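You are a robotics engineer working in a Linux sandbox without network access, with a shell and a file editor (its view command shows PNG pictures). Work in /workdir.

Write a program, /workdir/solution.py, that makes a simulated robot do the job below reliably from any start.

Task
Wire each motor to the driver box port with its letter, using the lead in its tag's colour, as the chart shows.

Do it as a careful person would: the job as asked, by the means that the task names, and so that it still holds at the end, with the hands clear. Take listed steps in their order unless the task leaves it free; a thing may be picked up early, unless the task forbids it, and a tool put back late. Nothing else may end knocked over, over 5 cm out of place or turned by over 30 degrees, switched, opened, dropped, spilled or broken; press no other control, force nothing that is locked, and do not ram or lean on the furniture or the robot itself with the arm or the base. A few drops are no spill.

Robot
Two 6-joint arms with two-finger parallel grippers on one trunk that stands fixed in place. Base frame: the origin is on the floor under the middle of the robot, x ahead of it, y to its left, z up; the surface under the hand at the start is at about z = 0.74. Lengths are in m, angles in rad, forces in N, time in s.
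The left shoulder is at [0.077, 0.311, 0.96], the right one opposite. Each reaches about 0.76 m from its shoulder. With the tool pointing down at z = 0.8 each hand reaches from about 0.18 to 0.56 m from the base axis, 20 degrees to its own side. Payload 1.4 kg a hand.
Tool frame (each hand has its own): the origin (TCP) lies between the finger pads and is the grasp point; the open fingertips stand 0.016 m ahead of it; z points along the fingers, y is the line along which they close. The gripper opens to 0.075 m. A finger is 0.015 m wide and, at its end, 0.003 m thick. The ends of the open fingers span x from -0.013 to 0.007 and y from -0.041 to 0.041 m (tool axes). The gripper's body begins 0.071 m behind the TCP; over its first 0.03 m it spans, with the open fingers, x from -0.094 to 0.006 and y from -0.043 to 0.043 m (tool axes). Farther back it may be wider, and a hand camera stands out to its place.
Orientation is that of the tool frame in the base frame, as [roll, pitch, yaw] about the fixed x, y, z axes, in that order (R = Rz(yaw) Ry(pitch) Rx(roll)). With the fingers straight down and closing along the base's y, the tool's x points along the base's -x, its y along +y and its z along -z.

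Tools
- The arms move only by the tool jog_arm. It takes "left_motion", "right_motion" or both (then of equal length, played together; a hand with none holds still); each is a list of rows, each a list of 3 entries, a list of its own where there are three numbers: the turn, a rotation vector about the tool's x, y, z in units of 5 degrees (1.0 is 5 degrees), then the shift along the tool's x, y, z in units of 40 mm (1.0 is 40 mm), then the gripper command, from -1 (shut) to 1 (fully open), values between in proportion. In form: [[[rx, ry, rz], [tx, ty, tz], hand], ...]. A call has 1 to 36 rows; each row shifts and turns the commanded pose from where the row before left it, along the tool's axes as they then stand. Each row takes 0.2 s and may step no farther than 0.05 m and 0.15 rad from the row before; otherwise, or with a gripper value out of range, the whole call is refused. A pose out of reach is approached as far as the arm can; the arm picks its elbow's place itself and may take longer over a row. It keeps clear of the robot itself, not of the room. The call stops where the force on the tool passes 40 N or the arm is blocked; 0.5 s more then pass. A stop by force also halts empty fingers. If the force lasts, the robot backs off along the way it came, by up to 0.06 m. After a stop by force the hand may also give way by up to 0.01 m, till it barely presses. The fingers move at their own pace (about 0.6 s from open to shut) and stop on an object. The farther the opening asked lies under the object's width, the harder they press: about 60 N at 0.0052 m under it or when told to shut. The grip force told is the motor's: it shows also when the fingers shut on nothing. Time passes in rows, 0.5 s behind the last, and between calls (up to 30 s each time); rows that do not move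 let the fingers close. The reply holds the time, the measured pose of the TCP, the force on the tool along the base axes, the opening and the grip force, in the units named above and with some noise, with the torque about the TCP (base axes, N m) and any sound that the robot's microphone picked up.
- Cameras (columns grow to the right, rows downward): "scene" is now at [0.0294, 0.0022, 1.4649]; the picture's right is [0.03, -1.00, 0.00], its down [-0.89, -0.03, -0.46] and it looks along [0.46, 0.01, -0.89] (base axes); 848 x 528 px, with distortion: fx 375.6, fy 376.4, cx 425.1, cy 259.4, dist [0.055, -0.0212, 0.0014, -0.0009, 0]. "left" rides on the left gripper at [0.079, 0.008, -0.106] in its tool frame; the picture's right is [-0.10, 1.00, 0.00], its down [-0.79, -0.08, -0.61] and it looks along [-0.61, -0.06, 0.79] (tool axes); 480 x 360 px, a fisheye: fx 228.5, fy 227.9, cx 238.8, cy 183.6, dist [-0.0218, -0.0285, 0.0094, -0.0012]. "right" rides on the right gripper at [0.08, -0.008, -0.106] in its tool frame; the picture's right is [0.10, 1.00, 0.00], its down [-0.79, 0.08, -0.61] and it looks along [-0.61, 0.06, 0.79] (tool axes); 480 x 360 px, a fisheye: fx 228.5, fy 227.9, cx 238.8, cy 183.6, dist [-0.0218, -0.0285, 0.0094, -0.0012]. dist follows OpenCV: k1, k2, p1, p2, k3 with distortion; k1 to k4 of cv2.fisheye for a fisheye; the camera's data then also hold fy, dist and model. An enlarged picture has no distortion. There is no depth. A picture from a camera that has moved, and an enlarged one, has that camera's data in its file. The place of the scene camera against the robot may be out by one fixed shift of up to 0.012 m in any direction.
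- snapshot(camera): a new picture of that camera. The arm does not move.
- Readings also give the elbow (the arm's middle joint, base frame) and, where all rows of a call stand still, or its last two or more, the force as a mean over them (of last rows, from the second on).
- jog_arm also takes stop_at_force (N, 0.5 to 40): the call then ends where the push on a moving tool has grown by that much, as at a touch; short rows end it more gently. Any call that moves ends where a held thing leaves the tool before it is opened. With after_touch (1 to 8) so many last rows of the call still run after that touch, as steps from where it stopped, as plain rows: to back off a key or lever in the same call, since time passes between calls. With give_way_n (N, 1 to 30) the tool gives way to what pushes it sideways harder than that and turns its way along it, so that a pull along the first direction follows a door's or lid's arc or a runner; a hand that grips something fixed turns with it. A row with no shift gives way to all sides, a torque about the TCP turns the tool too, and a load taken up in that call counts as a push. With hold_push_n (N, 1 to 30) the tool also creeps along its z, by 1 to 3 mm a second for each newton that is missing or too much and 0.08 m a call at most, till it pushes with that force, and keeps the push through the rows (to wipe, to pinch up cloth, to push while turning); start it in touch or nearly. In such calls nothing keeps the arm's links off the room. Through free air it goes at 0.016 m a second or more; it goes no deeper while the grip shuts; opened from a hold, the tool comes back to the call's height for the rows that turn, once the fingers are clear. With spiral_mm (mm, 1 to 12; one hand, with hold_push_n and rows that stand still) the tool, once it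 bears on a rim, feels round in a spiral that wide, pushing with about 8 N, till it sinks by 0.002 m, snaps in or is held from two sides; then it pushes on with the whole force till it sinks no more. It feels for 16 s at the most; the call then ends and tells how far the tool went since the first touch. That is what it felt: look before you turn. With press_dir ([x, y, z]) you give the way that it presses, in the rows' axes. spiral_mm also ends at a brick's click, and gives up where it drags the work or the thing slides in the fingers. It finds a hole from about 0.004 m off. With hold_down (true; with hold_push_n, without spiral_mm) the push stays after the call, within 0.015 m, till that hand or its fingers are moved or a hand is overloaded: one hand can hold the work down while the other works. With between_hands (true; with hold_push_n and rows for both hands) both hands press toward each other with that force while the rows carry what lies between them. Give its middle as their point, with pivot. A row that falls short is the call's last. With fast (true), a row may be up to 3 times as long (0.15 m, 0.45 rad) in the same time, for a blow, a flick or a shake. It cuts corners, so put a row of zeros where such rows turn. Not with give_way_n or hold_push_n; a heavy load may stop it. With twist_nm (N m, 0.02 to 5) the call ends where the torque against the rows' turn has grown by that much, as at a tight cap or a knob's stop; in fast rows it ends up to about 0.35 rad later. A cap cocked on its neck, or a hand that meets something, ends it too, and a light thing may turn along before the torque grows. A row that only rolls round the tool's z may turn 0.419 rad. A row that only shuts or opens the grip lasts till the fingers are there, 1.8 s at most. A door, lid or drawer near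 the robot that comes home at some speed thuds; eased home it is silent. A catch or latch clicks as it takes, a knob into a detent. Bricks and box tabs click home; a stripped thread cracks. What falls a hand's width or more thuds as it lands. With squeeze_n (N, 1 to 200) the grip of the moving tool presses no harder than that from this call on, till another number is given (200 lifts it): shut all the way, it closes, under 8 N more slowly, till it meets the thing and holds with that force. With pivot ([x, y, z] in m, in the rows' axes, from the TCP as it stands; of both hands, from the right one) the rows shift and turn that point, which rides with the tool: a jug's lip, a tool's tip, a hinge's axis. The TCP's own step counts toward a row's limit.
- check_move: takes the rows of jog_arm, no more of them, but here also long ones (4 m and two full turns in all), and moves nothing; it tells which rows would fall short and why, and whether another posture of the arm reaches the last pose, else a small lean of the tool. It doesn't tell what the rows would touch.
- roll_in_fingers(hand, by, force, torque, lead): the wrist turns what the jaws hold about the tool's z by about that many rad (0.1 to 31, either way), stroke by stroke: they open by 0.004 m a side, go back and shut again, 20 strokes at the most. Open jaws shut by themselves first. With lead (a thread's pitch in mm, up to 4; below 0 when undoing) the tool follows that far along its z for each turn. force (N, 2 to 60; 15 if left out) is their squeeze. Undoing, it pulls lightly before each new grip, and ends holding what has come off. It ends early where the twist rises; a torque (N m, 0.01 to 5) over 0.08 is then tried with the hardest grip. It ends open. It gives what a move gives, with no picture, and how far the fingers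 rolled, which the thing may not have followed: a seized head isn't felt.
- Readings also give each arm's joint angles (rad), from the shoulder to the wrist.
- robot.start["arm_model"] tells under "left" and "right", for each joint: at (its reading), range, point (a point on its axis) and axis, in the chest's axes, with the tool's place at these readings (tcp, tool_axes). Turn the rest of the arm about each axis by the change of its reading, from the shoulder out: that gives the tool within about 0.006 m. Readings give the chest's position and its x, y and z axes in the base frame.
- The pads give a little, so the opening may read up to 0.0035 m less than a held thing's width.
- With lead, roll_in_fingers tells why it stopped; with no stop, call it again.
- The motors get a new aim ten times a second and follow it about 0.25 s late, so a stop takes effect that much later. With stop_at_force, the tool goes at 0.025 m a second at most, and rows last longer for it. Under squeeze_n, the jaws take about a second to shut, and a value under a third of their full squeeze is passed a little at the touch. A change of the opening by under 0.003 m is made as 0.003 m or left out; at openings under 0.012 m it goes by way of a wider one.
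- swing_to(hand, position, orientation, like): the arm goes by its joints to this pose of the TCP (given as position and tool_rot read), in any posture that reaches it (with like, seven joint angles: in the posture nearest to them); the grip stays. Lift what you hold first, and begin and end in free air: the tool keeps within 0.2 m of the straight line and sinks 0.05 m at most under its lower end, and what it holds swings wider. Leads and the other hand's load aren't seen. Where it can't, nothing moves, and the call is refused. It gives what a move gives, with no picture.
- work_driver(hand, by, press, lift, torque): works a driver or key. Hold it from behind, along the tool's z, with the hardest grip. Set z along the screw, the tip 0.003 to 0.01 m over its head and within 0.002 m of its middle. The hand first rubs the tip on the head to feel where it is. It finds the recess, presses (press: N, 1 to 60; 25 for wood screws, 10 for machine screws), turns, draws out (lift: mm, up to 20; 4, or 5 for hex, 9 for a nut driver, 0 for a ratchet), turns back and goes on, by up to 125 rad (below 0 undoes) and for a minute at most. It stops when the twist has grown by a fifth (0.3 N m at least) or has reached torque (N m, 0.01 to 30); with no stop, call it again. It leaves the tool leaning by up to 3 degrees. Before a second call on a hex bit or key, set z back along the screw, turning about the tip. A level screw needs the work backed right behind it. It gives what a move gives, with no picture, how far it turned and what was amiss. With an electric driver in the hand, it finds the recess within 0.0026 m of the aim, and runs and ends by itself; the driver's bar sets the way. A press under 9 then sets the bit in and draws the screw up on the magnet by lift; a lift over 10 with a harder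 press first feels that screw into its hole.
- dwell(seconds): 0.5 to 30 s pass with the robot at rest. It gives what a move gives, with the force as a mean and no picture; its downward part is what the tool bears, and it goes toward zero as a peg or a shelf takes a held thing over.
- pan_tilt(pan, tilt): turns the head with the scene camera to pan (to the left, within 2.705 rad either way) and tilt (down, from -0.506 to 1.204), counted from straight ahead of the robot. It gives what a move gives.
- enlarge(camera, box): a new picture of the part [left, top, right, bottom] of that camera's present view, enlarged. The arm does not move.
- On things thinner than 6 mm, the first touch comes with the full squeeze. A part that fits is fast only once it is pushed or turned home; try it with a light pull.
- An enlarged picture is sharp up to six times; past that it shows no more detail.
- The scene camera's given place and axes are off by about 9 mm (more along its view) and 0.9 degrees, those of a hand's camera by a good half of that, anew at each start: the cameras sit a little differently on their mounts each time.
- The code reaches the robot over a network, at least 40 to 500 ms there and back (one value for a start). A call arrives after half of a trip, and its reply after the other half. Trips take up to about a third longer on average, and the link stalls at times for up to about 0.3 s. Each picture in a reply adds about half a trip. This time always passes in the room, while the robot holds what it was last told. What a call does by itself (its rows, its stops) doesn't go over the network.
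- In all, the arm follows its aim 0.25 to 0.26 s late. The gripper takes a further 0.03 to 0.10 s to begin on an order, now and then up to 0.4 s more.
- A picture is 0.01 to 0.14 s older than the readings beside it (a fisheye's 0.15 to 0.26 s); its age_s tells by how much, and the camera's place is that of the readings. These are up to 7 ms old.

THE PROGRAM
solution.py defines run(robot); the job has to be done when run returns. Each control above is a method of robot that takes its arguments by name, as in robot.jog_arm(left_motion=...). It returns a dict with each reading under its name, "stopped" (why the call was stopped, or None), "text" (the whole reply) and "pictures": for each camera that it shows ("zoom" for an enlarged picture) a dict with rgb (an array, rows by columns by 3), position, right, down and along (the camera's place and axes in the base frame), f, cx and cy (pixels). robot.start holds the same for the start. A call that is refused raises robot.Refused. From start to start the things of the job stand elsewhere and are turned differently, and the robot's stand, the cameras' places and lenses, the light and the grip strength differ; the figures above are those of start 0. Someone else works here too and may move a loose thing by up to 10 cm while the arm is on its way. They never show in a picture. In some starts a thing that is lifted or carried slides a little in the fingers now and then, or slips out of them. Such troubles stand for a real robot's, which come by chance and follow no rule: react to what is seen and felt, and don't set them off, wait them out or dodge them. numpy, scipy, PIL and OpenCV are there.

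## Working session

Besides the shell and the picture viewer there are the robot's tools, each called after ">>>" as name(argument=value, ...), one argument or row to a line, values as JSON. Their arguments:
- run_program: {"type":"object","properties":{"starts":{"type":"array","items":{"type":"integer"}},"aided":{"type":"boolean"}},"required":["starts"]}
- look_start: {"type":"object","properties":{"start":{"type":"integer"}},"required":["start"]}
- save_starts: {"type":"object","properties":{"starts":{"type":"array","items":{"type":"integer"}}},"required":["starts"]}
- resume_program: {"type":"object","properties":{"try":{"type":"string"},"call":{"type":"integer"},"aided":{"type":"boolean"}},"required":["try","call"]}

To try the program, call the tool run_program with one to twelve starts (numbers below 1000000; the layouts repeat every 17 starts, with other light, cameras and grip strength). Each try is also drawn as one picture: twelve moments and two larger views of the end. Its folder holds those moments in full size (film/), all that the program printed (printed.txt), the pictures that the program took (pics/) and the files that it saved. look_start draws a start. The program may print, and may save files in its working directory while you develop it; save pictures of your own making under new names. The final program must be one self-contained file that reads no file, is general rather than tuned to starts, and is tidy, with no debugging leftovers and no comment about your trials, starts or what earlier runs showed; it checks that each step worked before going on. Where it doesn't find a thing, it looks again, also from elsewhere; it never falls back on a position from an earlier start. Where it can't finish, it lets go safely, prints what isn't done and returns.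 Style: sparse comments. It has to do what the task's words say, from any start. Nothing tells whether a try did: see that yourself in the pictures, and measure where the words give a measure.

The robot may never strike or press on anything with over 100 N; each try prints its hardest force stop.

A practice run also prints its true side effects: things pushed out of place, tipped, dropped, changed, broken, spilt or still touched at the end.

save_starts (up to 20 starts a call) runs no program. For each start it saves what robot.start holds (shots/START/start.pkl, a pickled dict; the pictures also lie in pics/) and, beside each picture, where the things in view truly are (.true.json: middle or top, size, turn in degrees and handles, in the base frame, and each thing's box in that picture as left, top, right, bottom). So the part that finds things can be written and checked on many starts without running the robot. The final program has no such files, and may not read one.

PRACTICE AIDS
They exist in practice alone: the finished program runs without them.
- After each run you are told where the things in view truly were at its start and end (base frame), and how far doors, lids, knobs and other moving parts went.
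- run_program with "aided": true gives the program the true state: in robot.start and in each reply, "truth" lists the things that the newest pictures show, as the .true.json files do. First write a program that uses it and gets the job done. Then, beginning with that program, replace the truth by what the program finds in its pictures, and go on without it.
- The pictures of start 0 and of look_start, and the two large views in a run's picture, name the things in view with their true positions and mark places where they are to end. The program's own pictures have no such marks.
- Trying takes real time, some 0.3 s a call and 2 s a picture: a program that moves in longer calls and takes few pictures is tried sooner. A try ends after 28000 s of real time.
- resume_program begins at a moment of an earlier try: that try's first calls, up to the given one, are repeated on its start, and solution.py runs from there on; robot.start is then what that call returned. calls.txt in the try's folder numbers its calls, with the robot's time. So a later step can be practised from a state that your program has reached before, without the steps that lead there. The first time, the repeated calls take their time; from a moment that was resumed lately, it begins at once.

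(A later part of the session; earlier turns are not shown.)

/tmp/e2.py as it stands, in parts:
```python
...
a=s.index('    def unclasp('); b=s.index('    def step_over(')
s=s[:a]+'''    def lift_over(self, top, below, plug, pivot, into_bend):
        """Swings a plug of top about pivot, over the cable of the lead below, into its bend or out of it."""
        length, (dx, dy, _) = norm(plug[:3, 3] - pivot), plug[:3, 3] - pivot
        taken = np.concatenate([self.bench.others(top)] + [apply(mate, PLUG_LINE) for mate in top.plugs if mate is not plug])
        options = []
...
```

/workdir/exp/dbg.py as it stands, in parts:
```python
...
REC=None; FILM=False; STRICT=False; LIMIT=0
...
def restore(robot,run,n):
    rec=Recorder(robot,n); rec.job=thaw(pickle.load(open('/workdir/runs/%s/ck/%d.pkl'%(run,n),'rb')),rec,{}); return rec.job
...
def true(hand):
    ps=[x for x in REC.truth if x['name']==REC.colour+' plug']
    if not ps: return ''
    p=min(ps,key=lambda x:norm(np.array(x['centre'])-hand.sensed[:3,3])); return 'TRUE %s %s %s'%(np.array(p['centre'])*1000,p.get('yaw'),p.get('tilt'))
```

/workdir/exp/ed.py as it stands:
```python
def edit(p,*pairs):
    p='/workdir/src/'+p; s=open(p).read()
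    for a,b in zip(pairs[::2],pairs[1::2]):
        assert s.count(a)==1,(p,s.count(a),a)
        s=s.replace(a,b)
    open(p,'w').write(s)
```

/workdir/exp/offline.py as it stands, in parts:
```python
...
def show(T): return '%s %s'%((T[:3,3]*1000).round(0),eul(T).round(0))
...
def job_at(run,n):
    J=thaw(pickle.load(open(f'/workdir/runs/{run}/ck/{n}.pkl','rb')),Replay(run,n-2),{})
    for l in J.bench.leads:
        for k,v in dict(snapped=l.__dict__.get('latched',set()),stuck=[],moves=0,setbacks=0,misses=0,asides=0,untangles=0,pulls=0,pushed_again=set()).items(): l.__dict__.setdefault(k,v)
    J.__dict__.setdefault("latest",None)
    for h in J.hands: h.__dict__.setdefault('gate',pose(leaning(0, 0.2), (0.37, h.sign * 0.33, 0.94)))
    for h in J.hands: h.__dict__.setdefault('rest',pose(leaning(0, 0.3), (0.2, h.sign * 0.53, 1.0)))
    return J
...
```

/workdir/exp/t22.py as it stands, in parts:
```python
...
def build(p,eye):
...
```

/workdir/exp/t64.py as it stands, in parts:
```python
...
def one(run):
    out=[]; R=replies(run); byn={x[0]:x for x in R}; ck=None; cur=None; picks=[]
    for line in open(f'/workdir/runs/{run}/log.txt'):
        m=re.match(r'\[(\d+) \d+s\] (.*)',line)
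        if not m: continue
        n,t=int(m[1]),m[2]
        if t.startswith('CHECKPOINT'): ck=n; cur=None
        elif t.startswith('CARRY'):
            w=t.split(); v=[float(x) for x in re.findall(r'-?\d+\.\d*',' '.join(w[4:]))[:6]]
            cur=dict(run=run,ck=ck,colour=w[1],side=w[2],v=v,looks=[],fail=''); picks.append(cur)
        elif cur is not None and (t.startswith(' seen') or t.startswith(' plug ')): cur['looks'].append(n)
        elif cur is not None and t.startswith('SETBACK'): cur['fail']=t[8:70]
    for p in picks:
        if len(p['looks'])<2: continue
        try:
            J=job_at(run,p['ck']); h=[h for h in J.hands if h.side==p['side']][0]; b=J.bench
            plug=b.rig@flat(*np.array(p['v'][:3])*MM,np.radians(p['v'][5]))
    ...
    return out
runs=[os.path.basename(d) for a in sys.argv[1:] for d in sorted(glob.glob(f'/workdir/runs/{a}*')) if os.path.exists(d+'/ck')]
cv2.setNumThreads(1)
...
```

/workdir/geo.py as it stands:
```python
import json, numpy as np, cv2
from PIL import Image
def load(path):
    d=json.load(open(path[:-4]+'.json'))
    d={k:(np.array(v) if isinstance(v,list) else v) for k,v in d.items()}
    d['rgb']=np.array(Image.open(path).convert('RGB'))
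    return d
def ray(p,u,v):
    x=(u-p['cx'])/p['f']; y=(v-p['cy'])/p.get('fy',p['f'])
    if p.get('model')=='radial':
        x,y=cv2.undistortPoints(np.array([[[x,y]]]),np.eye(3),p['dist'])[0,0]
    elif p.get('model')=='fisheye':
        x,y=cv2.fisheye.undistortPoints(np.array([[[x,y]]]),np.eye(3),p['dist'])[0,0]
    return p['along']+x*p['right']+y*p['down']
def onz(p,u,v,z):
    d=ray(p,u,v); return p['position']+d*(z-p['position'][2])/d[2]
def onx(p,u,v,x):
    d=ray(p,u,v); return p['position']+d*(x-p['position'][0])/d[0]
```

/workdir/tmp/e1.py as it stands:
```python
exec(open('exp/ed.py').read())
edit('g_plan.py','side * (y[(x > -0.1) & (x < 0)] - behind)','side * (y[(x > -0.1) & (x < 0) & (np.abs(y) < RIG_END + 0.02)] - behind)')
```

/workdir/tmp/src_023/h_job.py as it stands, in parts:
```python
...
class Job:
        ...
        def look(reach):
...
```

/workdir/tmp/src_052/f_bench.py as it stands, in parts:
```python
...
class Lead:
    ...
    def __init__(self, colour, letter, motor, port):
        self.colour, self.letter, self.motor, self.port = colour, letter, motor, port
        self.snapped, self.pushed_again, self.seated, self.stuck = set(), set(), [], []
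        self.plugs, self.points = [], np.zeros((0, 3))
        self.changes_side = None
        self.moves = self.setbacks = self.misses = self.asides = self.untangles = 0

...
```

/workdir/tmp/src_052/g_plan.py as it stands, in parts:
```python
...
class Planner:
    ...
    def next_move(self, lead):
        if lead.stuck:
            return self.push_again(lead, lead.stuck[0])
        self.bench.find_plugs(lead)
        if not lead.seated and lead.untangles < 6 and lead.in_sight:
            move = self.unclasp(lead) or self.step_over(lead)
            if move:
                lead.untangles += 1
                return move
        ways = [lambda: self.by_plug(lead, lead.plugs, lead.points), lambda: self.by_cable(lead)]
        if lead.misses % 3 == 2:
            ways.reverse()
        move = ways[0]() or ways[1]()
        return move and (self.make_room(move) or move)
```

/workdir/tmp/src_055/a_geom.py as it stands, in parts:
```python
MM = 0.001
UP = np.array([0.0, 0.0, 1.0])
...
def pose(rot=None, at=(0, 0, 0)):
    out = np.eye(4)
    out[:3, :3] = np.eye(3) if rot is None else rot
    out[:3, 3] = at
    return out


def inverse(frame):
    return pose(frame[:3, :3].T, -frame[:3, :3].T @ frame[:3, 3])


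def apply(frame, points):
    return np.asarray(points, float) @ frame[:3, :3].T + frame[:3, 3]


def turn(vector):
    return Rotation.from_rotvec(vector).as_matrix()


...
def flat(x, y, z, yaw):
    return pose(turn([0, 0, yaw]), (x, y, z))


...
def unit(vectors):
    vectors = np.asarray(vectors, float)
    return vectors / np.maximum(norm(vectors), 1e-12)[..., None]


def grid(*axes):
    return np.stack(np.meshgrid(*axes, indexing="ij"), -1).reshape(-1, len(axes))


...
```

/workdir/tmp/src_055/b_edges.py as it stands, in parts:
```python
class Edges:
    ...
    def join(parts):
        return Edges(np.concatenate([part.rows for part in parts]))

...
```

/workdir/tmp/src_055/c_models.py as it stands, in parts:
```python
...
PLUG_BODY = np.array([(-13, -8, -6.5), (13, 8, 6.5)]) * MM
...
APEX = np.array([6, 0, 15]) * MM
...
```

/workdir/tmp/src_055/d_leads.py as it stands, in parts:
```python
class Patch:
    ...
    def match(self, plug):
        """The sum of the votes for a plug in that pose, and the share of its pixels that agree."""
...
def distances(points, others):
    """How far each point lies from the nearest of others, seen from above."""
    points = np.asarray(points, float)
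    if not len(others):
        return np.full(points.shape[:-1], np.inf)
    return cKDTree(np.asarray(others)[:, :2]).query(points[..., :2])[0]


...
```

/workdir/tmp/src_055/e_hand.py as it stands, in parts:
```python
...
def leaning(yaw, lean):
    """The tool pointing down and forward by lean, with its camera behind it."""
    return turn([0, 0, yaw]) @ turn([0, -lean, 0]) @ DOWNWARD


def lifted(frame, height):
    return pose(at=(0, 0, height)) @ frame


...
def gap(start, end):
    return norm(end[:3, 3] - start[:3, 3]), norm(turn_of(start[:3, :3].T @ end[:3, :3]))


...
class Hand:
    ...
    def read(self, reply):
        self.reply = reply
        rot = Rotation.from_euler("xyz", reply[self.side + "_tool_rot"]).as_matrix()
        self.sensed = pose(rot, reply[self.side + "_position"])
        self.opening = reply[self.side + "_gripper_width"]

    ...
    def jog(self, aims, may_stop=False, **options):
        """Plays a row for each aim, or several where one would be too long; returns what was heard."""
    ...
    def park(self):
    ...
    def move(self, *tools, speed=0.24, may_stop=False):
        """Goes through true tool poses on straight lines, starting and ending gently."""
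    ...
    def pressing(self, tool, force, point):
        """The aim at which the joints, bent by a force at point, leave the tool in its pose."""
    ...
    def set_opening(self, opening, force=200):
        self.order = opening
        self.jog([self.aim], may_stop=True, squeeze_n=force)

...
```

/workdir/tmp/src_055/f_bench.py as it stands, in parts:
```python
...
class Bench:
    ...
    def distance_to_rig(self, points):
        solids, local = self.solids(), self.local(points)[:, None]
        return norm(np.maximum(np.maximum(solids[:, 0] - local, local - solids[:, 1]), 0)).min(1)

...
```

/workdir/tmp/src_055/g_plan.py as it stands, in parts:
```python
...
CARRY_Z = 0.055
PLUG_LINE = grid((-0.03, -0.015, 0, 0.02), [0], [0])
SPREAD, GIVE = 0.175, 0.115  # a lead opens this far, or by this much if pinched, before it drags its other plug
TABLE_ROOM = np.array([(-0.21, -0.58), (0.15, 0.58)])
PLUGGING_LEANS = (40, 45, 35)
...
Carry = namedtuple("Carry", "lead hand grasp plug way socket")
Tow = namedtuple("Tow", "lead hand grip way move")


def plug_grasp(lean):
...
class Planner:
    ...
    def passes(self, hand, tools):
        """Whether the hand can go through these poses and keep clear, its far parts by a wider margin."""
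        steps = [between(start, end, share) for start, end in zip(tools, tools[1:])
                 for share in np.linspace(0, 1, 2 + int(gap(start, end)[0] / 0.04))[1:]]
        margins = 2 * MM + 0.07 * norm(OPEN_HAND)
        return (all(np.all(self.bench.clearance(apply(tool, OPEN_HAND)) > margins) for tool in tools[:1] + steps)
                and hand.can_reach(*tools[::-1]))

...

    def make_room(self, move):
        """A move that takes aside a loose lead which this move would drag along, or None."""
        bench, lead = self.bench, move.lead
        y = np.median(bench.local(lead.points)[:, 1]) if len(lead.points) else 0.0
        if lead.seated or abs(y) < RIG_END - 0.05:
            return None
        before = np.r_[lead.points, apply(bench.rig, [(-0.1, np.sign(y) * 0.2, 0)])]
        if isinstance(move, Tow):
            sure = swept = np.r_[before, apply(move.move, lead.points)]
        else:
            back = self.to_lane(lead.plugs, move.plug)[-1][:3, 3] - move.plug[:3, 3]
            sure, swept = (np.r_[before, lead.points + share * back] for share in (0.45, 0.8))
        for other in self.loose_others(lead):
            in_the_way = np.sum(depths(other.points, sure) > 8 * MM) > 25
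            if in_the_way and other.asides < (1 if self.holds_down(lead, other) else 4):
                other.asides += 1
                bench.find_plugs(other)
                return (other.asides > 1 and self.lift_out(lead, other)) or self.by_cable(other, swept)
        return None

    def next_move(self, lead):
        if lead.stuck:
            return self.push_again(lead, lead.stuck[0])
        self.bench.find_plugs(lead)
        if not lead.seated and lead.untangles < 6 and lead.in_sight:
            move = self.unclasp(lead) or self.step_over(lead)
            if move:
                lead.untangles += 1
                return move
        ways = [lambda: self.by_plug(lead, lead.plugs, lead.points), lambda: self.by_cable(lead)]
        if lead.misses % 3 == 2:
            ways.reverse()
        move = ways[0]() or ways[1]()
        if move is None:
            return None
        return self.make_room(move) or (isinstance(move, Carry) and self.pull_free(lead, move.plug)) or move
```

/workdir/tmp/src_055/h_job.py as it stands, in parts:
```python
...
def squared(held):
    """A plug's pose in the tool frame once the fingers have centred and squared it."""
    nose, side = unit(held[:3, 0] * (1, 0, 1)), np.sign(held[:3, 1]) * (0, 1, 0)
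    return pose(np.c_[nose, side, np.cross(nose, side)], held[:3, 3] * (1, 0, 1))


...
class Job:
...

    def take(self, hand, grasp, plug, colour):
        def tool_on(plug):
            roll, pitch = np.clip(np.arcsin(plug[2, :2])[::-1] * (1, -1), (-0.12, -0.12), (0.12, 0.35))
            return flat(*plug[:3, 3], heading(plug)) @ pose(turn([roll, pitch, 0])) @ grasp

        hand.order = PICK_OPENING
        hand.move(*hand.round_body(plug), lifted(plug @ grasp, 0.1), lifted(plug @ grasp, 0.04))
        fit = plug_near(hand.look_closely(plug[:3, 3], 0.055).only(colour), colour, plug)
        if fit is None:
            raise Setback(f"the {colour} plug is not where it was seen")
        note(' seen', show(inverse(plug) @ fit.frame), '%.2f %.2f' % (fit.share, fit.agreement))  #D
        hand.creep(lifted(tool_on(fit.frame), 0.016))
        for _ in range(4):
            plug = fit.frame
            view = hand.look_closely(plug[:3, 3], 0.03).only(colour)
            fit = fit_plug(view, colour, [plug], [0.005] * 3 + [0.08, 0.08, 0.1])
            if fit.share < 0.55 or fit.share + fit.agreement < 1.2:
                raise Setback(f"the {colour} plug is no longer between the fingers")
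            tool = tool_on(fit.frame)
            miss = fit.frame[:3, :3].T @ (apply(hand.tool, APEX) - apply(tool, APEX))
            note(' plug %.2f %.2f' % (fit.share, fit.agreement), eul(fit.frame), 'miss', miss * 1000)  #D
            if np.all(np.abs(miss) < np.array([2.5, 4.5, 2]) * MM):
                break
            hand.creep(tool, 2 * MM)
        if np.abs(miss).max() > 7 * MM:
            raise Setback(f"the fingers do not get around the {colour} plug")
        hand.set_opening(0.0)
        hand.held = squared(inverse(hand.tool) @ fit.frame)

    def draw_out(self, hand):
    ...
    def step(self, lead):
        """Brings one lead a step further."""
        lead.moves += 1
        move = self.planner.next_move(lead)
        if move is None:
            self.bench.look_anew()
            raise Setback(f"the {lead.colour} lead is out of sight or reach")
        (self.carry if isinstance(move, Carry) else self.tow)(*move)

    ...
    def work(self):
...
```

```bash
cd /workdir && cat src/d_leads.py; cat exp/offline.py; cat exp/clean.py
```

```text
class Patch:
    """The pixels around a place where a plug may be, for judging poses by the colours they predict."""

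    def __init__(self, view, colour, centre):
        self.eye = view.eye
        across = unit(np.cross(centre - view.eye, view.camera[:3, 1]))
        steps = np.arange(-30, 30.1, 1.2) * MM
        points = centre + grid(steps, steps) @ [across, np.cross(unit(centre - view.eye), across)]
        pixels = view.project(points)
        self.rays, self.seen = unit(points - view.eye), view.sees(pixels, 0)
        tint, rgb = sample(view.tint(colour), pixels), sample(view.rgb, pixels)
        pale = np.clip((rgb.min(1) / GREY - 1.0) / 0.3, 0, 1)
        dark = np.clip((0.8 - rgb.max(1) / GREY) / 0.25, 0, 1)
        self.votes = (2 * np.c_[tint, pale, dark, tint] - 1) * (1, 1.5, 1.5, 0.7) * self.seen[:, None]

    def match(self, plug):
        """The sum of the votes for a plug in that pose, and the share of its pixels that agree."""
        parts = [PLUG_BODY, PLUG_NOSE, PLUG_CONE, PLUG_TAIL]
        hits = ray_hits(parts, apply(inverse(plug), self.eye), self.rays @ plug[:3, :3])
        covered = np.isfinite(hits.min(1)) & self.seen
        votes = self.votes[covered, hits[covered].argmin(1)]
        return float(votes.sum()), float(np.sum(votes > 0) / max(len(votes), 40))


def on_level(view, pixels, z):
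    rays = view.rays(pixels)
    return view.eye + rays * ((z - view.eye[2]) / np.minimum(rays[:, 2], -0.02))[:, None]


def thick_spots(view, colour, z):
    """The middles, at height z, of the patches of a colour that are too thick to be cable."""
    mask = ((view.tint(colour) > 0.5) & (view.blocked < 0.01)).astype(np.uint8)
    if not len(rows):
        return np.zeros((0, 3))
    pixels = np.c_[columns, rows]
    size = norm(on_level(view, pixels, z) - view.eye) / view.focal[0]
    width = 2 * int(4.5 * MM / np.median(size)) + 1
    bridged = cv2.morphologyEx(mask, cv2.MORPH_CLOSE, np.ones((width, width), np.uint8)) & (view.blocked > 0.01)
    filled = cv2.morphologyEx(mask | bridged, cv2.MORPH_CLOSE, np.ones((3, 3), np.uint8))
    cores = np.zeros_like(mask)
    cores[rows, columns] = (cv2.distanceTransform(filled, cv2.DIST_L2, 5)[rows, columns] - 0.5) * size > 3.7 * MM
    cores = cv2.morphologyEx(cores, cv2.MORPH_CLOSE, np.ones((width, width), np.uint8)) & (cores | bridged)
    _, labels, stats, _ = cv2.connectedComponentsWithStats(cores)
    middles = []
    for label in np.argsort(-stats[1:, cv2.CC_STAT_AREA])[:8] + 1:
        core = np.argwhere(labels == label)[:, ::-1]
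        middles.append(core.mean(0))
        along = (core - core.mean(0)) @ np.linalg.svd(core - core.mean(0), full_matrices=False)[2][0]
        if np.ptp(along) * norm(on_level(view, core[:1], z) - view.eye) > 0.025 * view.focal[0]:  # two plugs that touch
            middles += [core[along > 0].mean(0), core[along < 0].mean(0)]
    return on_level(view, np.array(middles), z) if middles else np.zeros((0, 3))


def fit_plug(view, colour, guesses, leeway):
    """Refines the guesses that match best; returns the best fit, with its match as agreement."""
    patch = Patch(view, colour, guesses[0][:3, 3])
    model, fits = PlugModel(colour), []
    for guess in sorted(guesses, key=lambda plug: -patch.match(plug)[0])[:3]:
        across = unit(np.cross(guess[:3, 3] - view.eye, UP))
        steps = np.arange(-5, 5.1, 0.7) * MM
        shifts = grid(steps, steps) @ [across, np.cross(UP, across)]
        guess = best_shift(view, model(apply(inverse(guess), view.eye)), guess, shifts, 0.7 * MM)
        fit = fit_model(view, model, guess, leeway)
        fit.votes, fit.agreement = patch.match(fit.frame)
        fits.append(fit)
    return max(fits, key=lambda fit: fit.votes * (0.5 + fit.share))


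def lying_poses(middle, table_z):
    """A plug flat on the table, on its broad or its narrow side, in every direction."""
    return [flat(*middle[:2], table_z + height, yaw) @ pose(turn([roll, 0, 0]))
            for roll, height in ((0, PLUG_BODY[1, 2]), (np.pi / 2, PLUG_BODY[1, 1]))
            for yaw in np.radians(np.arange(0, 360, 12))]


def find_plugs(view, colour, table_z, leeway):
    """The plugs of a colour that lie on the table, the surest first."""
    spots = thick_spots(view, colour, table_z + PLUG_BODY[1, 2])
    fits = [fit_plug(view, colour, lying_poses(spot, table_z), leeway) for spot in spots]
    found = []
    for fit in sorted(fits, key=lambda fit: -fit.agreement - fit.share):
        if fit.agreement > 0.75 and fit.share > 0.5 and all(gap(fit.frame, other.frame)[0] > 0.011 for other in found):
            found.append(fit)
    return found


def plug_near(view, colour, expected):
    """The plug that lies about as expected, though it may be propped up by its cable; or None."""
    middle = expected[:3, 3]
    spots = view.eye + unit(thick_spots(view, colour, middle[2]) - view.eye) * norm(middle - view.eye)
    tilts = [pose(Rotation.from_euler("xyz", angles, degrees=True).as_matrix())
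             for angles in grid((-25, 0, 25), (-12, 0, 12, 24), (-12, 0, 12))]
    found = []
    for spot in sorted(spots[norm(spots - middle) < 0.036], key=lambda spot: norm(spot - middle))[:3]:
        level = flat(*spot, heading(expected))
        found.append(fit_plug(view, colour, [level], [0.01] * 3 + [0.08, 0.08, 0.2]))
        if found[-1].share < 0.85 or found[-1].agreement < 0.88:
            found.append(fit_plug(view, colour, [level @ tilt for tilt in tilts], [0.01] * 3 + [0.2] * 3))
    return max((fit for fit in found if fit.share > 0.55 and fit.agreement > 0.7), default=None,
               key=lambda fit: fit.share + fit.agreement - np.dot(gap(fit.frame, expected), (5, 0.2)))


def coloured_points(view, colour, z):
    """Where the view shows a colour, if that lies at height z; about one point in each square millimetre."""
    rows, columns = np.nonzero((view.tint(colour) > 0.5) & (view.blocked < 0.01))
    if not len(rows):
        return np.zeros((0, 3))
    points = on_level(view, np.c_[columns, rows], z)
    return points[np.unique(np.round(points[:, :2] / MM), axis=0, return_index=True)[1]]


def pieces(points, link=4.5 * MM, least=15):
    """The connected groups of more than so many points."""
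    if not len(points):
        return []
    tree = cKDTree(points)
    groups = connected_components(tree.sparse_distance_matrix(tree, link))[1]
    return [points[groups == group] for group in np.flatnonzero(np.bincount(groups) > least)]


def without_specks(points):
    """Drops small lone groups, as come up where two other colours meet."""
    return np.concatenate(pieces(points, 5 * MM, 70) + [points[:0]])


def distances(points, others):
    """How far each point lies from the nearest of others, seen from above."""
    points = np.asarray(points, float)
    if not len(others):
        return np.full(points.shape[:-1], np.inf)
    return cKDTree(np.asarray(others)[:, :2]).query(points[..., :2])[0]


def farthest(points, others):
    return points[np.argmax(distances(points, others))]


def underpasses(points, over):
    """The places where a cable is broken in the picture because another lies across it."""
    found = []
    for pair in itertools.combinations(pieces(points), 2):
        ends = np.array([piece[np.argmin(distances(piece, rest))] for piece, rest in (pair, pair[::-1])])
        place = ends.mean(0)
        if norm(ends[0] - ends[1]) < 0.022 and distances(place, over) < 3.5 * MM:
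            across = over[distances(over, [place]) < 0.01]
            if norm(across.mean(0) - place) < 4 * MM:
                found.append(place)
    return found


def depths(points, outline):
    """How far each point lies inside the convex hull of outline, seen from above; below 0 outside."""
    sides = ConvexHull(outline[:, :2], qhull_options="QJ").equations
    return -(points[:, :2] @ sides[:, :2].T + sides[:, 2]).max(1)


def strands(points):
    """Frames on the cable's middle line, with x along it, wherever the points form one thin line."""
    if not len(points):
        return []
    tree, found = cKDTree(points), []
    for seed in points[np.unique(np.round(points[:, :2] / (5 * MM)), axis=0, return_index=True)[1]]:
        near = points[tree.query_ball_point(seed, 9 * MM)]
        if len(near) < 18:
            continue
        spread, axes = np.linalg.eigh(np.cov(near[:, :2].T))
        if spread[0] < (2.1 * MM) ** 2 and spread[1] > (4 * MM) ** 2:
            found.append(flat(*near.mean(0), np.arctan2(axes[1, 1], axes[0, 1])))
    return found
# offline helpers: load a checkpointed job with its survey pictures
exec(open('/workdir/exp/lib.py').read())
def note(*a): print(*a)
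def show(T): return '%s %s'%((T[:3,3]*1000).round(0),eul(T).round(0))
src=open('/workdir/exp/dbg.py').read()
exec(src[src.index('def thaw'):src.index('def checkpoint')])
def picture(run,n,R=None):
    R=R or replies(run); x=[x for x in R if x[0]==n][0]
    (k,p),=x[3]['cams'].items(); p=dict(p); p['rgb']=cv2.imread(glob.glob(f'/workdir/runs/{run}/p/{n:04d}_*')[0])[...,::-1]; return p
class Replay:
    def __init__(self,run,n): self.run,self.n,self.R=run,n,replies(run)
    Refused=KeyError
    def check_move(self,**k): return {'text':'every row is in reach'}
    def enlarge(self,camera,box): self.n+=1; return {'pictures':{'zoom':picture(self.run,self.n,self.R)}}
    def snapshot(self,camera): self.n+=1; return {'pictures':{camera:picture(self.run,self.n,self.R)}}
def job_at(run,n):
    J=thaw(pickle.load(open(f'/workdir/runs/{run}/ck/{n}.pkl','rb')),Replay(run,n-2),{})
    for l in J.bench.leads:
        for k,v in dict(snapped=l.__dict__.get('latched',set()),stuck=[],moves=0,setbacks=0,misses=0,asides=0,untangles=0,pulls=0,pushed_again=set()).items(): l.__dict__.setdefault(k,v)
    J.__dict__.setdefault("latest",None)
    for h in J.hands: h.__dict__.setdefault('gate',pose(leaning(0, 0.2), (0.37, h.sign * 0.33, 0.94)))
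    for h in J.hands: h.__dict__.setdefault('rest',pose(leaning(0, 0.3), (0.2, h.sign * 0.53, 1.0)))
    return J
RGB={'red':(220,0,0),'yellow':(200,170,0),'green':(0,160,0),'blue':(0,60,230)}
def draw(J,ways=(),size=1.5):
    b=J.bench; im=np.full((int(620/size),int(1320/size),3),255,'u1')
    def P(p): x,y,_=b.local(p); return (int((0.66-y)*1000/size),int((0.32-x)*1000/size))
    for p in b.chart.data: cv2.circle(im,P(np.r_[p,0.74]),1,(200,200,200))
    for s in b.solids(): cv2.rectangle(im,P(apply(b.rig,s[0])),P(apply(b.rig,s[1])),(0,0,0))
    cv2.line(im,P(apply(b.rig,(-.22,-1,0))),P(apply(b.rig,(-.22,1,0))),(150,150,150))
    for l in b.leads:
        for p in l.points: cv2.circle(im,P(p),0,RGB[l.colour])
        for T in l.plugs: cv2.arrowedLine(im,P(apply(T,(-.02,0,0))),P(apply(T,(.03,0,0))),(0,0,0))
    for way in ways:
        cv2.polylines(im,[np.array([P(T[:3,3]) for T in way])],False,(255,0,255))
        for T in way: cv2.line(im,P(T[:3,3]),P(apply(T,(-.02,0,0))),(0,180,180))
    return im
# offline surveys of any run from its pics/: surveys(run) yields (n, bench)
exec(open('/workdir/exp/offline.py').read())
import os
note=lambda *a:None
def load_pic(f):
    p=json.load(open(f[:-3]+'json')); p['rgb']=cv2.imread(f)[...,::-1]; return p
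class Feed:
    Refused=KeyError
    def __init__(self): self.q=[]
    def pan_tilt(self,**k): pass
    def check_move(self,**k): return {'text':'every row is in reach'}
    def enlarge(self,camera,box): return {'pictures':{'zoom':load_pic(self.q.pop(0))}}
    def snapshot(self,camera): return {'pictures':{camera:load_pic(self.q.pop(0))}}
def surveys(run):
    num=lambda f:int(os.path.basename(f).split('_')[0])
    fs=[f for f in sorted(glob.glob(f'/workdir/runs/{run}/pics/*.png'),key=num) if num(f)>0 and (f.endswith('_scene.png') or (f.endswith('_zoom.png') and json.load(open(f[:-3]+'json'))['position'][2]>1.3))]
    feed=Feed(); b=Bench(feed); feed.q=fs
    while len(feed.q)>1:
        if feed.q[0].endswith('_scene.png'): b.find_rig(0,0); continue
        n=num(feed.q[1]); b.survey()
        for l in b.leads: l.snapped=set(l.seated+l.stuck); l.pushed_again=set(l.snapped)
        yield n,b
```

```bash
cd /workdir && sed -n 30,145p src/c_models.py | grep -n -i -A14 "FINGER\b\|^APEX\|def hand_hulls\|def finger" | head -70; cat exp/dbg.py | sed -n 1,200p | head -120; cat build.sh
```

```text
3:APEX = np.array([6, 0, 15]) * MM
4-FULL_OPENING = 0.075
5-
6-
7-def at_y(box, y):
8-    return box + (0, y, 0)
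9-
10-
11-RIG_SOLIDS = np.array([BOX] + [at_y(part, y) for y in MOTOR_Y for part in (SOCKET_BLOCK, MOTOR_BODY, MOTOR_SHAFT)])
12-
13-
14-def upright_rectangle(x, y, z, half_width, half_height):
15-    return [(x, y + a * half_width, z + b * half_height) for a, b in ((-1, -1), (1, -1), (1, 1), (-1, 1))]
16-
17-
--
86:def finger_edges(opening):
87-    parts = []
88-    for side in (-1, 1):
89-        def point(x, out, z):
90-            return np.array([x * MM, side * (opening / 2 + out * MM), z * MM])
91-        parts.append(line_edges(point(6, 2.85, 13), point(6.9, 6.75, -10), (0, -side, 0), pitch=MM))
92-        parts.append(line_edges(point(5.5, 0.3, 14.8), point(5.5, 2, 14.8), (0, 0, -1), pitch=0.15 * MM, trim=0))
93-        parts.append(line_edges(point(-9, 0, 13.3), point(-15, 0, 6.6), (0, side, 0), pitch=MM))
94-    return Edges.join(parts)
95-
96-
97:def hand_hulls(opening):
98-    """Convex pieces that together enclose the fingers and the gripper's body, in the tool frame."""
99-    tip = [(7, 0, 16), (7, 3, 16), (-8, 0, 16), (-8, 3, 16), (7, 0, -14), (7, 8, -14), (-35, 0, -14), (-35, 8, -14)]
100-    base = tip[4:] + [(9, 0, -71), (9, 24, -71), (9, 26, -45), (-75, 0, -50), (-100, 0, -71), (-100, 24, -71)]
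101-    hulls = [(np.array(part) * MM + (0, opening / 2, 0)) * (1, side, 1) for part in (tip, base) for side in (-1, 1)]
102-    return hulls + [grid((-0.1, 0.012), (-0.05, 0.05), (-0.11, -0.066))]
103-
104-
105-def block(view, hull, margin):
106-    """Marks the part of the view that a convex body covers."""
107-    pairs = np.array(list(itertools.combinations(hull, 2)))
108-    points = np.concatenate([pairs[:, 0] + share * (pairs[:, 1] - pairs[:, 0]) for share in (0, 0.33, 0.67, 1)])
109-    outline = cv2.convexHull(np.clip(view.project(points), -5000, 5000).astype(np.int32))
110-    cv2.fillConvexPoly(view.blocked, outline, 1.0)
111-    width = 2 * margin * view.focal[0] / norm(np.mean(hull, 0) - view.eye) + 2
import pickle, os, time, copy
np.set_printoptions(precision=1,suppress=True,linewidth=200)
LOG=open('log.txt','w')
REC=None; FILM=False; STRICT=False; LIMIT=0
def note(*a): print('[%d %.0fs]'%((REC.n,REC.t) if REC else (0,0)),*a,file=LOG,flush=True)
def show(T): return '%s %s'%(T[:3,3]*1000,np.degrees(Rotation.from_matrix(T[:3,:3]).as_euler('xyz')))
class Recorder:
    def __init__(self,robot,n=0):
        global REC
        self.robot,self.n,self.start,self.Refused=robot,n,robot.start,robot.Refused; self.f=open('replies.pkl','wb'); REC=self; self.job=None; self.truth=[]; self.colour=''; self.t=0
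    def __getattr__(self,name):
        fn=getattr(self.robot,name)
        def call(**kw):
            self.n+=1
            r=fn(**kw)
            if name=='check_move':
                if 'fall short' in r['text']: note('check',r['text'][:160])
                return r
            self.t=r.get('time_s',self.t); self.truth=r.get('truth') or []
            aims={h.side:(h.aim.copy(),h.tool) for h in self.job.hands} if self.job else None
            pickle.dump((self.n,name,kw,dict({k:v for k,v in r.items() if k not in('pictures',)},cams={k:{a:b for a,b in p.items() if a!='rgb'} for k,p in (r.get('pictures') or {}).items()}),aims),self.f); self.f.flush()
            for k,p in (r.get('pictures') or {}).items():
                os.makedirs('p',exist_ok=True); cv2.imwrite('p/%04d_%s.jpg'%(self.n,kw.get('camera',k)),p['rgb'][...,::-1],[1,92])
            extra=[l for l in r['text'].split('\n') if l.split(':')[0] not in KNOWN and 'joints allow' not in l]
            if extra and name!='enlarge' and name!='snapshot': note('   SAYS',extra)
            return r
        return call
KNOWN={'stops so far','time_s','chest position','chest axes','head pan, tilt','truth'}|{s+'_'+k for s in('left','right') for k in ('position','tool_rot','contact_force','mean force','ft_torque','gripper_width','grip_force','joint angles','elbow')}
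def freeze(o,memo):
    if isinstance(o,cKDTree): return o
    if isinstance(o,Recorder): return ('__robot__',)
    if type(o).__module__==Hand.__module__ and not isinstance(o,Exception):
        if id(o) in memo: return ('__ref__',id(o))
        memo.add(id(o))
        d={k:v for k,v in vars(o).items()}
        if isinstance(o,View): d.update(rgb=np.zeros((2,2,3),'f4'),layers={},blocked=np.zeros((2,2),'f4'))
        if 'reply' in d: d['reply']={k:v for k,v in d['reply'].items() if k!='pictures'}
        return ('__obj__',type(o).__name__,{k:freeze(v,memo) for k,v in d.items()},id(o))
    if isinstance(o,dict): return {k:freeze(v,memo) for k,v in o.items()}
    if isinstance(o,list): return [freeze(v,memo) for v in o]
    return o
def thaw(o,robot,memo):
    if isinstance(o,tuple) and o and isinstance(o[0],str):
        if o[0]=='__robot__': return robot
        if o[0]=='__ref__': return memo[o[1]]
        if o[0]=='__obj__':
            x=memo[o[3]]=object.__new__(globals()[o[1]]); x.__dict__.update({k:thaw(v,robot,memo) for k,v in o[2].items()}); return x
    if isinstance(o,dict): return {k:thaw(v,robot,memo) for k,v in o.items()}
    if isinstance(o,list): return [thaw(v,robot,memo) for v in o]
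    return o
def checkpoint(job,tag=''):
    os.makedirs('ck',exist_ok=True); pickle.dump(freeze(job,set()),open('ck/%d.pkl'%REC.n,'wb')); note('CHECKPOINT',REC.n,tag)
def restore(robot,run,n):
    rec=Recorder(robot,n); rec.job=thaw(pickle.load(open('/workdir/runs/%s/ck/%d.pkl'%(run,n),'rb')),rec,{}); return rec.job
def eul(T): return np.degrees(Rotation.from_matrix(T[:3,:3]).as_euler('xyz'))
def true(hand):
    ps=[x for x in REC.truth if x['name']==REC.colour+' plug']
    if not ps: return ''
    p=min(ps,key=lambda x:norm(np.array(x['centre'])-hand.sensed[:3,3])); return 'TRUE %s %s %s'%(np.array(p['centre'])*1000,p.get('yaw'),p.get('tilt'))
#!/bin/bash
# build.sh [python statements or extra files]: debug build of src + exp/dbg.py into solution.py
cd /workdir
python3 - "$@" <<'PY'
import sys,glob,os
parts=[open(f).read().strip('\n') if os.path.exists(f) else f for f in sorted(glob.glob('src/*.py'))+['exp/dbg.py']+sys.argv[1:]]
open('solution.py','w').write('\n\n\n'.join(parts)+'\n')
PY
python3 -m py_compile solution.py
```

```bash
cd /workdir && rm -rf src && cp -r tmp/src_052 src && cat > exp/t70.py <<'E'
# head-view surroundings of every pick in debug runs -> tmp/around.pkl
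exec(open('/workdir/exp/offline.py').read())
import sys,os,re
from multiprocessing import Pool
note=lambda *a:None
def one(run):
    out=[]; ck=None; cur=None; picks=[]
    for line in open(f'/workdir/runs/{run}/log.txt'):
        m=re.match(r'\[(\d+) \d+s\] (.*)',line)
        if not m: continue
        n,t=int(m[1]),m[2]
        if t.startswith('CHECKPOINT'): ck=n; cur=None
        elif t.startswith('CARRY'):
            w=t.split(); v=[float(x) for x in re.findall(r'-?\d+\.\d*',' '.join(w[4:]))[:6]]
            cur=dict(run=run,ck=ck,colour=w[1],side=w[2],v=v,looks=[],held=[],fail=''); picks.append(cur)
        elif cur is not None and (t.startswith(' seen') or t.startswith(' plug ')): cur['looks'].append(n)
        elif cur is not None and t.startswith('  held ['): cur['held'].append(n)
        elif cur is not None and t.startswith('SETBACK'): cur['fail']=t[8:70]
    for p in picks[:26]:
        if p['v'][2]>20: continue
        try:
            J=job_at(run,p['ck']); b=J.bench; lead=[l for l in b.leads if l.colour==p['colour']][0]
            plug=b.rig@flat(*np.array(p['v'][:3])*MM,np.radians(p['v'][5]))
            pts={l.colour:apply(inverse(plug),l.points[distances(l.points,[plug[:3,3]])<0.06]).astype('f4') for l in b.leads}
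            out.append(dict(p,pts=pts))
        except Exception as e: print(run,p['ck'],repr(e)[:100]); break
    return out
runs=[os.path.basename(d) for a in sys.argv[1:] for d in sorted(glob.glob(f'/workdir/runs/{a}*')) if os.path.exists(d+'/ck')]
cv2.setNumThreads(1)
with Pool(2) as p: res=[x for o in p.map(one,runs,1) for x in o]
pickle.dump(res,open('/workdir/tmp/around.pkl','wb')); print(len(runs),len(res))
E
./build.sh; head -5 exp/lib.py; time python3 exp/t70.py 032 033 038 039 044 045 051 055 | tail -5
cat > exp/t71.py <<'E'
import pickle,numpy as np,cv2,glob,sys
R=pickle.load(open('/workdir/tmp/around.pkl','rb'))
RGB={'red':(0,0,220),'yellow':(0,170,200),'green':(0,160,0),'blue':(230,60,0)}
for p in R:
    o=np.concatenate([v for k,v in p['pts'].items() if k!=p['colour']])*1000
    p['c']=[int(np.sum((abs(o[:,0]+8)<6)&(abs(s*o[:,1]-14)<6))) for s in (1,-1)]
R.sort(key=lambda p:-max(p['c'])); print(len(R),[sum(max(p['c'])>t for p in R) for t in (0,5,10,20,40,80)])
lo=int(sys.argv[1]); ims=[]
for p in R[lo:lo+30]:
    im=np.full((160,160,3),255,'u1')
    P=lambda x,y:(int(80-2*y),int(70-2*x))
    for k,v in p['pts'].items():
        for x,y,_ in v*1000: cv2.circle(im,P(x,y),1,RGB[k],-1)
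    for s in (1,-1): cv2.rectangle(im,P(-14,s*8),P(-2,s*20),(0,0,0))
    n=(p['held'] or p['looks'] or [0])[0 if p['held'] else -1]; f=glob.glob(f"/workdir/runs/{p['run']}/p/{n:04d}_*")
    h=cv2.resize(cv2.imread(f[0]),(160,160),interpolation=cv2.INTER_AREA)[::-1,::-1] if f else im*0
    im=np.hstack([im,h]); cv2.putText(im,f"{p['run'][:3]} {p['run'][9:]} {p['ck']} {p['c']}",(2,10),0,.38,(0,0,0)); cv2.putText(im,p['fail'][-24:],(2,155),0,.38,(200,0,200)); ims.append(im)
while len(ims)%5: ims.append(ims[0]*0)
cv2.imwrite('/workdir/tmp/a.png',np.vstack([np.hstack(ims[k:k+5]) for k in range(0,len(ims),5)]))
E
python3 exp/t71.py 0
```

```text
import sys; sys.path.insert(0,'/workdir')
import geo, pickle, glob, time, json
for f in sorted(glob.glob('/workdir/src/*.py')): exec(compile(open(f).read(),f,'exec'))
from PIL import Image
np.set_printoptions(precision=4,suppress=True,linewidth=200)
86 1005
1005 [44, 40, 37, 35, 31, 17]
real	0m31.191s
user	0m58.392s
sys	0m1.080s
```

View /workdir/tmp/a.png

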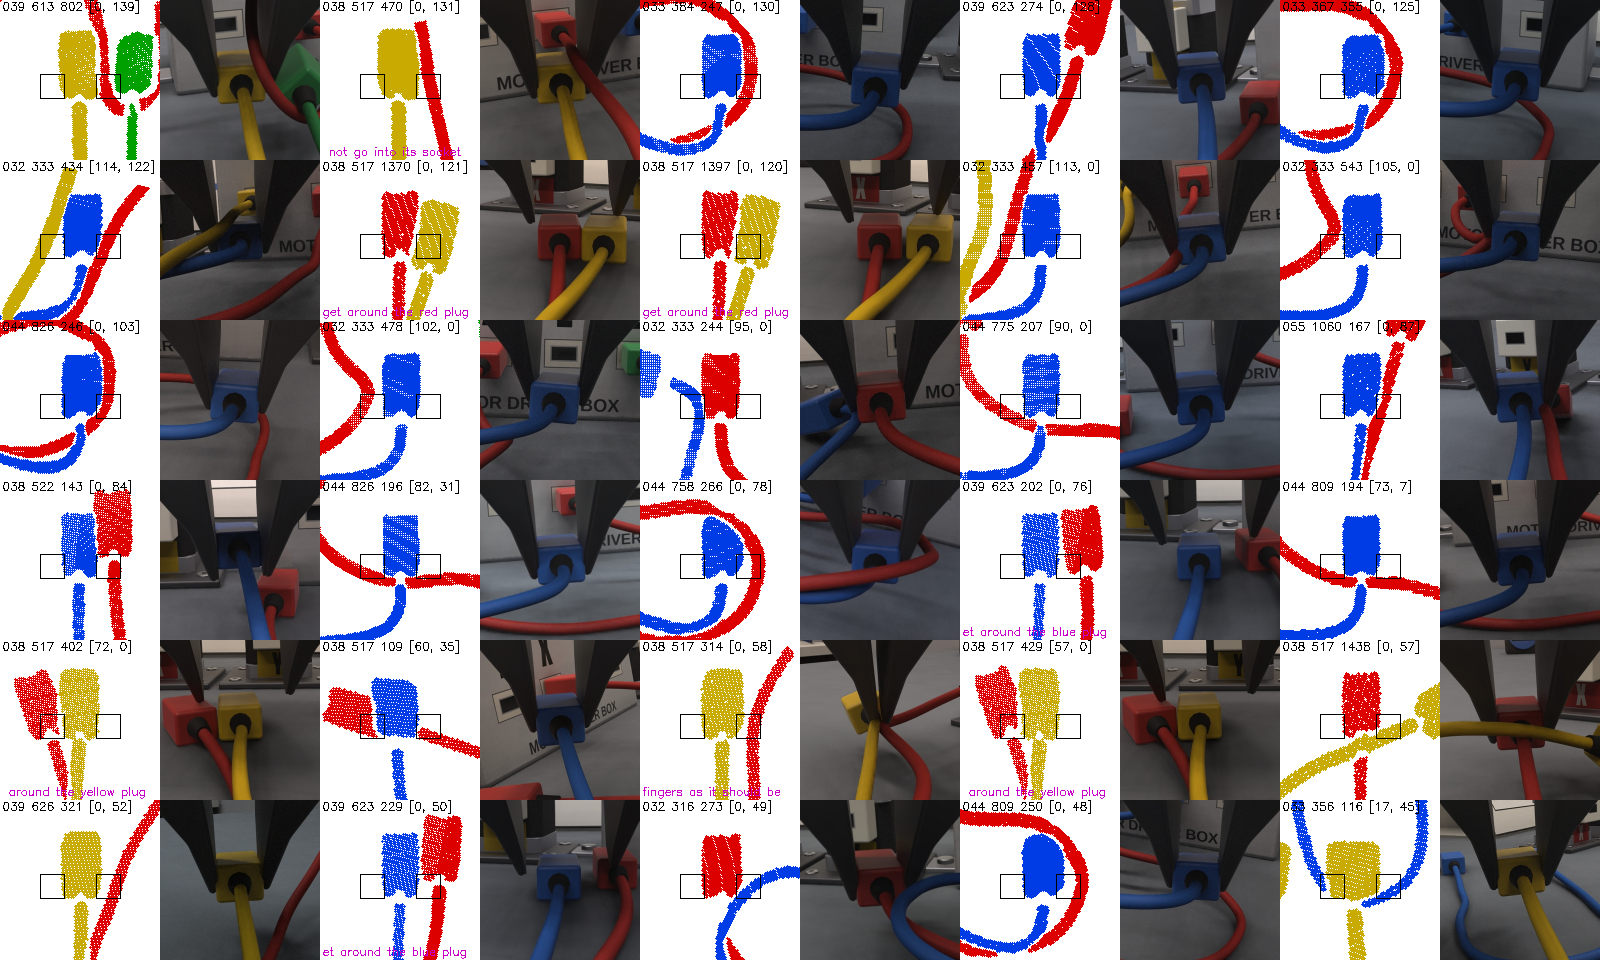

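```bash
cd /workdir
python3 - <<'E'
exec(open('exp/ed.py').read())
edit('f_bench.py','self.asides = self.untangles = 0','self.asides = self.untangles = self.slides = 0')
edit('g_plan.py','''Tow = namedtuple("Tow", "lead hand grip way move")
''','''Tow = namedtuple("Tow", "lead hand grip way move")
Slide = namedtuple("Slide", "lead hand touch plug shift")
''','''    def make_room(self, move):''','''    def slide_free(self, lead, hand, grasp, plug):
        """A slide that parts a plug from another lead, where that lies alongside and a finger would catch it."""
        bench, others = self.bench, self.bench.others(lead)
        x, y, _ = apply(inverse(plug), others).T
        beside = (np.abs(x + 0.007) < 0.013) & (np.abs(y) < 0.02)
        if lead.slides >= 4 or all(len(set(x[beside & (side * y > 0)] // (2 * MM))) < 8 for side in (1, -1)):
            return None

        def room(shift):
            body = np.concatenate([apply(plug, PLUG_LINE) + share * shift for share in (0.5, 1)])
            free = np.r_[distances(body, others), distances(apply(plug, FINGER_SPOTS) + shift, others)]
            return np.log(np.clip(free, MM, 0.025)).sum() + 500 * min(0.0, bench.distance_to_rig(body).min() - 0.015)

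        touch = pose(at=(0, 0, PLUG_BODY[1, 2]) - apply(grasp, APEX)) @ grasp
        shifts = [0.024 * turn([0, 0, angle]) @ plug[:3, 0] for angle in np.radians(np.arange(0, 360, 30))]
        for shift in sorted(shifts, key=room, reverse=True)[:3]:
            if self.passes(hand, [plug @ touch, pose(at=shift) @ plug @ touch]):
                lead.slides += 1
                return Slide(lead, hand, touch, plug, shift)
        return None

    def make_room(self, move):''','''        return move and (self.make_room(move) or move)''','''        if move is None:
            return None
        return self.make_room(move) or (isinstance(move, Carry) and self.slide_free(*move[:4])) or move''',
'''PLUG_LINE = grid((-0.03, -0.015, 0, 0.02), [0], [0])
''','''PLUG_LINE = grid((-0.03, -0.015, 0, 0.02), [0], [0])
FINGER_SPOTS = grid((-0.014, -0.002), (-0.016, 0.016), [0])
''')
edit('h_job.py','''    def take(self, hand, grasp, plug, colour):
        def tool_on''','''    def close_in(self, hand, grasp, plug, colour):
        """Brings the open fingers to a pose on a plug, looking on the way; returns where the plug lies."""
        def tool_on''','''        hand.set_opening(0.0)
        hand.held = squared(inverse(hand.tool) @ fit.frame)
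''','''        return fit.frame

    def take(self, hand, grasp, plug, colour):
        plug = self.close_in(hand, grasp, plug, colour)
        hand.set_opening(0.0)
        hand.held = squared(inverse(hand.tool) @ plug)

    def slide(self, lead, hand, touch, plug, shift):
        """Presses the shut fingertips on a plug's top and slides it over the table."""
        note('SLIDE', lead.colour, hand.side, show(inverse(self.bench.rig) @ plug), shift * 1000)  #D
        REC.colour = lead.colour  #D
        self.close_in(hand, lifted(touch, 4 * MM), plug, lead.colour)
        hand.set_opening(0.0, force=20)
        start = lifted(hand.tool, -4 * MM)
        note(' before', true(hand))  #D
        for share in np.linspace(0, 1, 6):
            tool = pose(at=share * shift) @ start
            hand.jog([hand.pressing(tool, 2 * unit(shift) * (share > 0) - 4 * UP, apply(tool, APEX))] * 2)
            hand.look()  #D
            note(' slid', (hand.tool[:3, 3] - start[:3, 3]) * 1000, true(hand), hand.reply[hand.side + '_contact_force'])  #D
        hand.move(lifted(hand.tool, 0.045), speed=0.12)
''','''        (self.carry if isinstance(move, Carry) else self.tow)(*move)''','''        {Carry: self.carry, Tow: self.tow, Slide: self.slide}[type(move)](*move)''')
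E
sed -i 's/untangles=0,pulls=0/untangles=0,slides=0/' exp/offline.py
cat exp/relatch.py | head -30; grep -n "" runs/055_start1060/calls.txt | sed -n 160,168p | cut -c1-100; grep -n "" runs/053_start1043/calls.txt | sed -n 200,210p | cut -c1-100
```

```text
import pickle
TARGET={'5116':('blue','port'),'424':('blue','motor'),'421':('red','motor'),'17008':('red','motor')}
class Spy:
    def __init__(self,robot,start):
        self.robot,self.start,self.Refused=robot,start,robot.Refused; self.tag=''; self.colour=''
    def __getattr__(self,name):
        fn=getattr(self.robot,name)
        def call(**kw):
            r=fn(**kw)
            if r.get('heard'): print(self.tag,'HEARD',r['heard'])
            self.truth=r.get('truth') or getattr(self,'truth',[])
            return r
        return call
    def tell(self,what,at):
        self.snapshot(camera='scene')
        ps=[x for x in self.truth if x['name']==self.colour+' plug']
        for side in ('left','right'):
            self.snapshot(camera=side); ps+=[x for x in self.truth if x['name']==self.colour+' plug']
        if ps:
            p=min(ps,key=lambda x:norm(np.array(x['centre'])-at)); print(what,np.round(np.array(p['centre'])*1000,2),p.get('yaw'),p.get('tilt'))
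def run(robot):
    start=pickle.load(open(f'/workdir/shots/{START}/start.pkl','rb'))
    spy=Spy(robot,start); job=Job(spy)
    now=robot.dwell(seconds=0.5)
    for hand in job.hands:
        hand.read(now); hand.aim=hand.rest; hand.order=0.028
    job.prepare(); job.bench.survey()
    colour,end=TARGET[START]; spy.colour=colour
    lead=[l for l in job.bench.leads if l.colour==colour][0]; y=getattr(lead,end)
    at=job.bench.seat(y)[:3,3]
160:160 234.2 s enlarge
161:161 238.1 s jog_arm
162:162 239.8 s jog_arm
163:163 241.0 s jog_arm
164:164 242.5 s jog_arm
165:165 246.4 s jog_arm
166:166 246.7 s enlarge
167:167 247.0 s enlarge
168:168 250.6 s check_move
200:200 259.7 s jog_arm
201:201 260.6 s jog_arm
202:202 261.4 s jog_arm
203:203 265.0 s jog_arm
204:204 265.1 s enlarge
205:205 265.3 s enlarge
206:206 268.3 s check_move
207:207 271.7 s jog_arm
208:208 271.8 s enlarge
209:209 273.2 s jog_arm
210:210 273.3 s enlarge
```

```bash
cd /workdir && cat > exp/again.py <<'E'
# resume harness: ./build.sh exp/again.py "RUN,CK,MORE='055_start1060',167,200" ; resume at call CK-2; MORE = seconds to run
def run(robot):
    global LIMIT
    job=restore(robot,RUN,CK)
    now=job.robot.dwell(seconds=0.5); LIMIT=REC.t+MORE
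    for l in job.bench.leads:
        for k,v in dict(snapped=l.__dict__.get('latched',set()),stuck=[],moves=0,setbacks=0,misses=0,asides=0,untangles=0,slides=0,pushed_again=set()).items(): l.__dict__.setdefault(k,v)
    job.__dict__.setdefault('latest',None)
    for h in job.hands:
        h.read(now); h.__dict__.setdefault('strayed',False); h.lens.__dict__.setdefault('brightness',100)
        h.__dict__.setdefault('gate',pose(leaning(0, 0.2), (0.37, h.sign * 0.33, 0.94)))
        if gap(h.sensed,h.aim)[0]>0.012: h.strayed=True; h.aim=h.sensed; h.park()
    job.work()
E
./build.sh exp/again.py "RUN,CK,MORE='055_start1060',167,100"
```

```text
(no output)
```

>>> resume_program(
  try="055_start1060",
  call=165,
  aided=true,
)

```text
start 1060: the program ran to its end; ended at 356 s after 87 calls; force stops 0; side effects: none; picture: runs/056_start1060/film.png
truly, at the start (base frame, m): red lead middle [0.512, -0.297, 0.744]; red plug middle [0.609, -0.266, 0.746], turned -89.0 degrees; red plug middle [0.613, -0.318, 0.746], turned -85.0 degrees; yellow lead middle [0.446, 0.399, 0.743]; yellow plug middle [0.526, 0.465, 0.746], turned -68.0 degrees; yellow plug middle [0.549, 0.409, 0.746], turned -68.0 degrees; green lead middle [0.484, -0.358, 0.744]; green plug middle [0.556, -0.432, 0.746], turned -119.0 degrees; green plug middle [0.586, -0.379, 0.747], turned -118.0 degrees; blue lead middle [0.558, 0.284, 0.743]; blue plug middle [0.664, 0.265, 0.746], turned -75.0 degrees; blue plug middle [0.649, 0.322, 0.746], turned -75.0 degrees
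truly, at the end (base frame, m): red lead middle [0.396, 0.016, 0.751]; red plug middle [0.473, 0.087, 0.746], turned -64.0 degrees; red plug middle [0.497, 0.019, 0.776], turned -90.0 degrees; yellow lead middle [0.446, 0.399, 0.743]; yellow plug middle [0.526, 0.465, 0.746], turned -68.0 degrees; yellow plug middle [0.549, 0.409, 0.746], turned -68.0 degrees; green lead middle [0.394, -0.45, 0.743]; green plug middle [0.512, -0.444, 0.746], turned -63.0 degrees; green plug middle [0.404, -0.324, 0.746], turned -17.0 degrees; blue lead middle [0.388, -0.024, 0.751]; blue plug middle [0.461, -0.087, 0.746], turned -94.0 degrees; blue plug middle [0.497, -0.019, 0.776], turned -90.0 degrees
```

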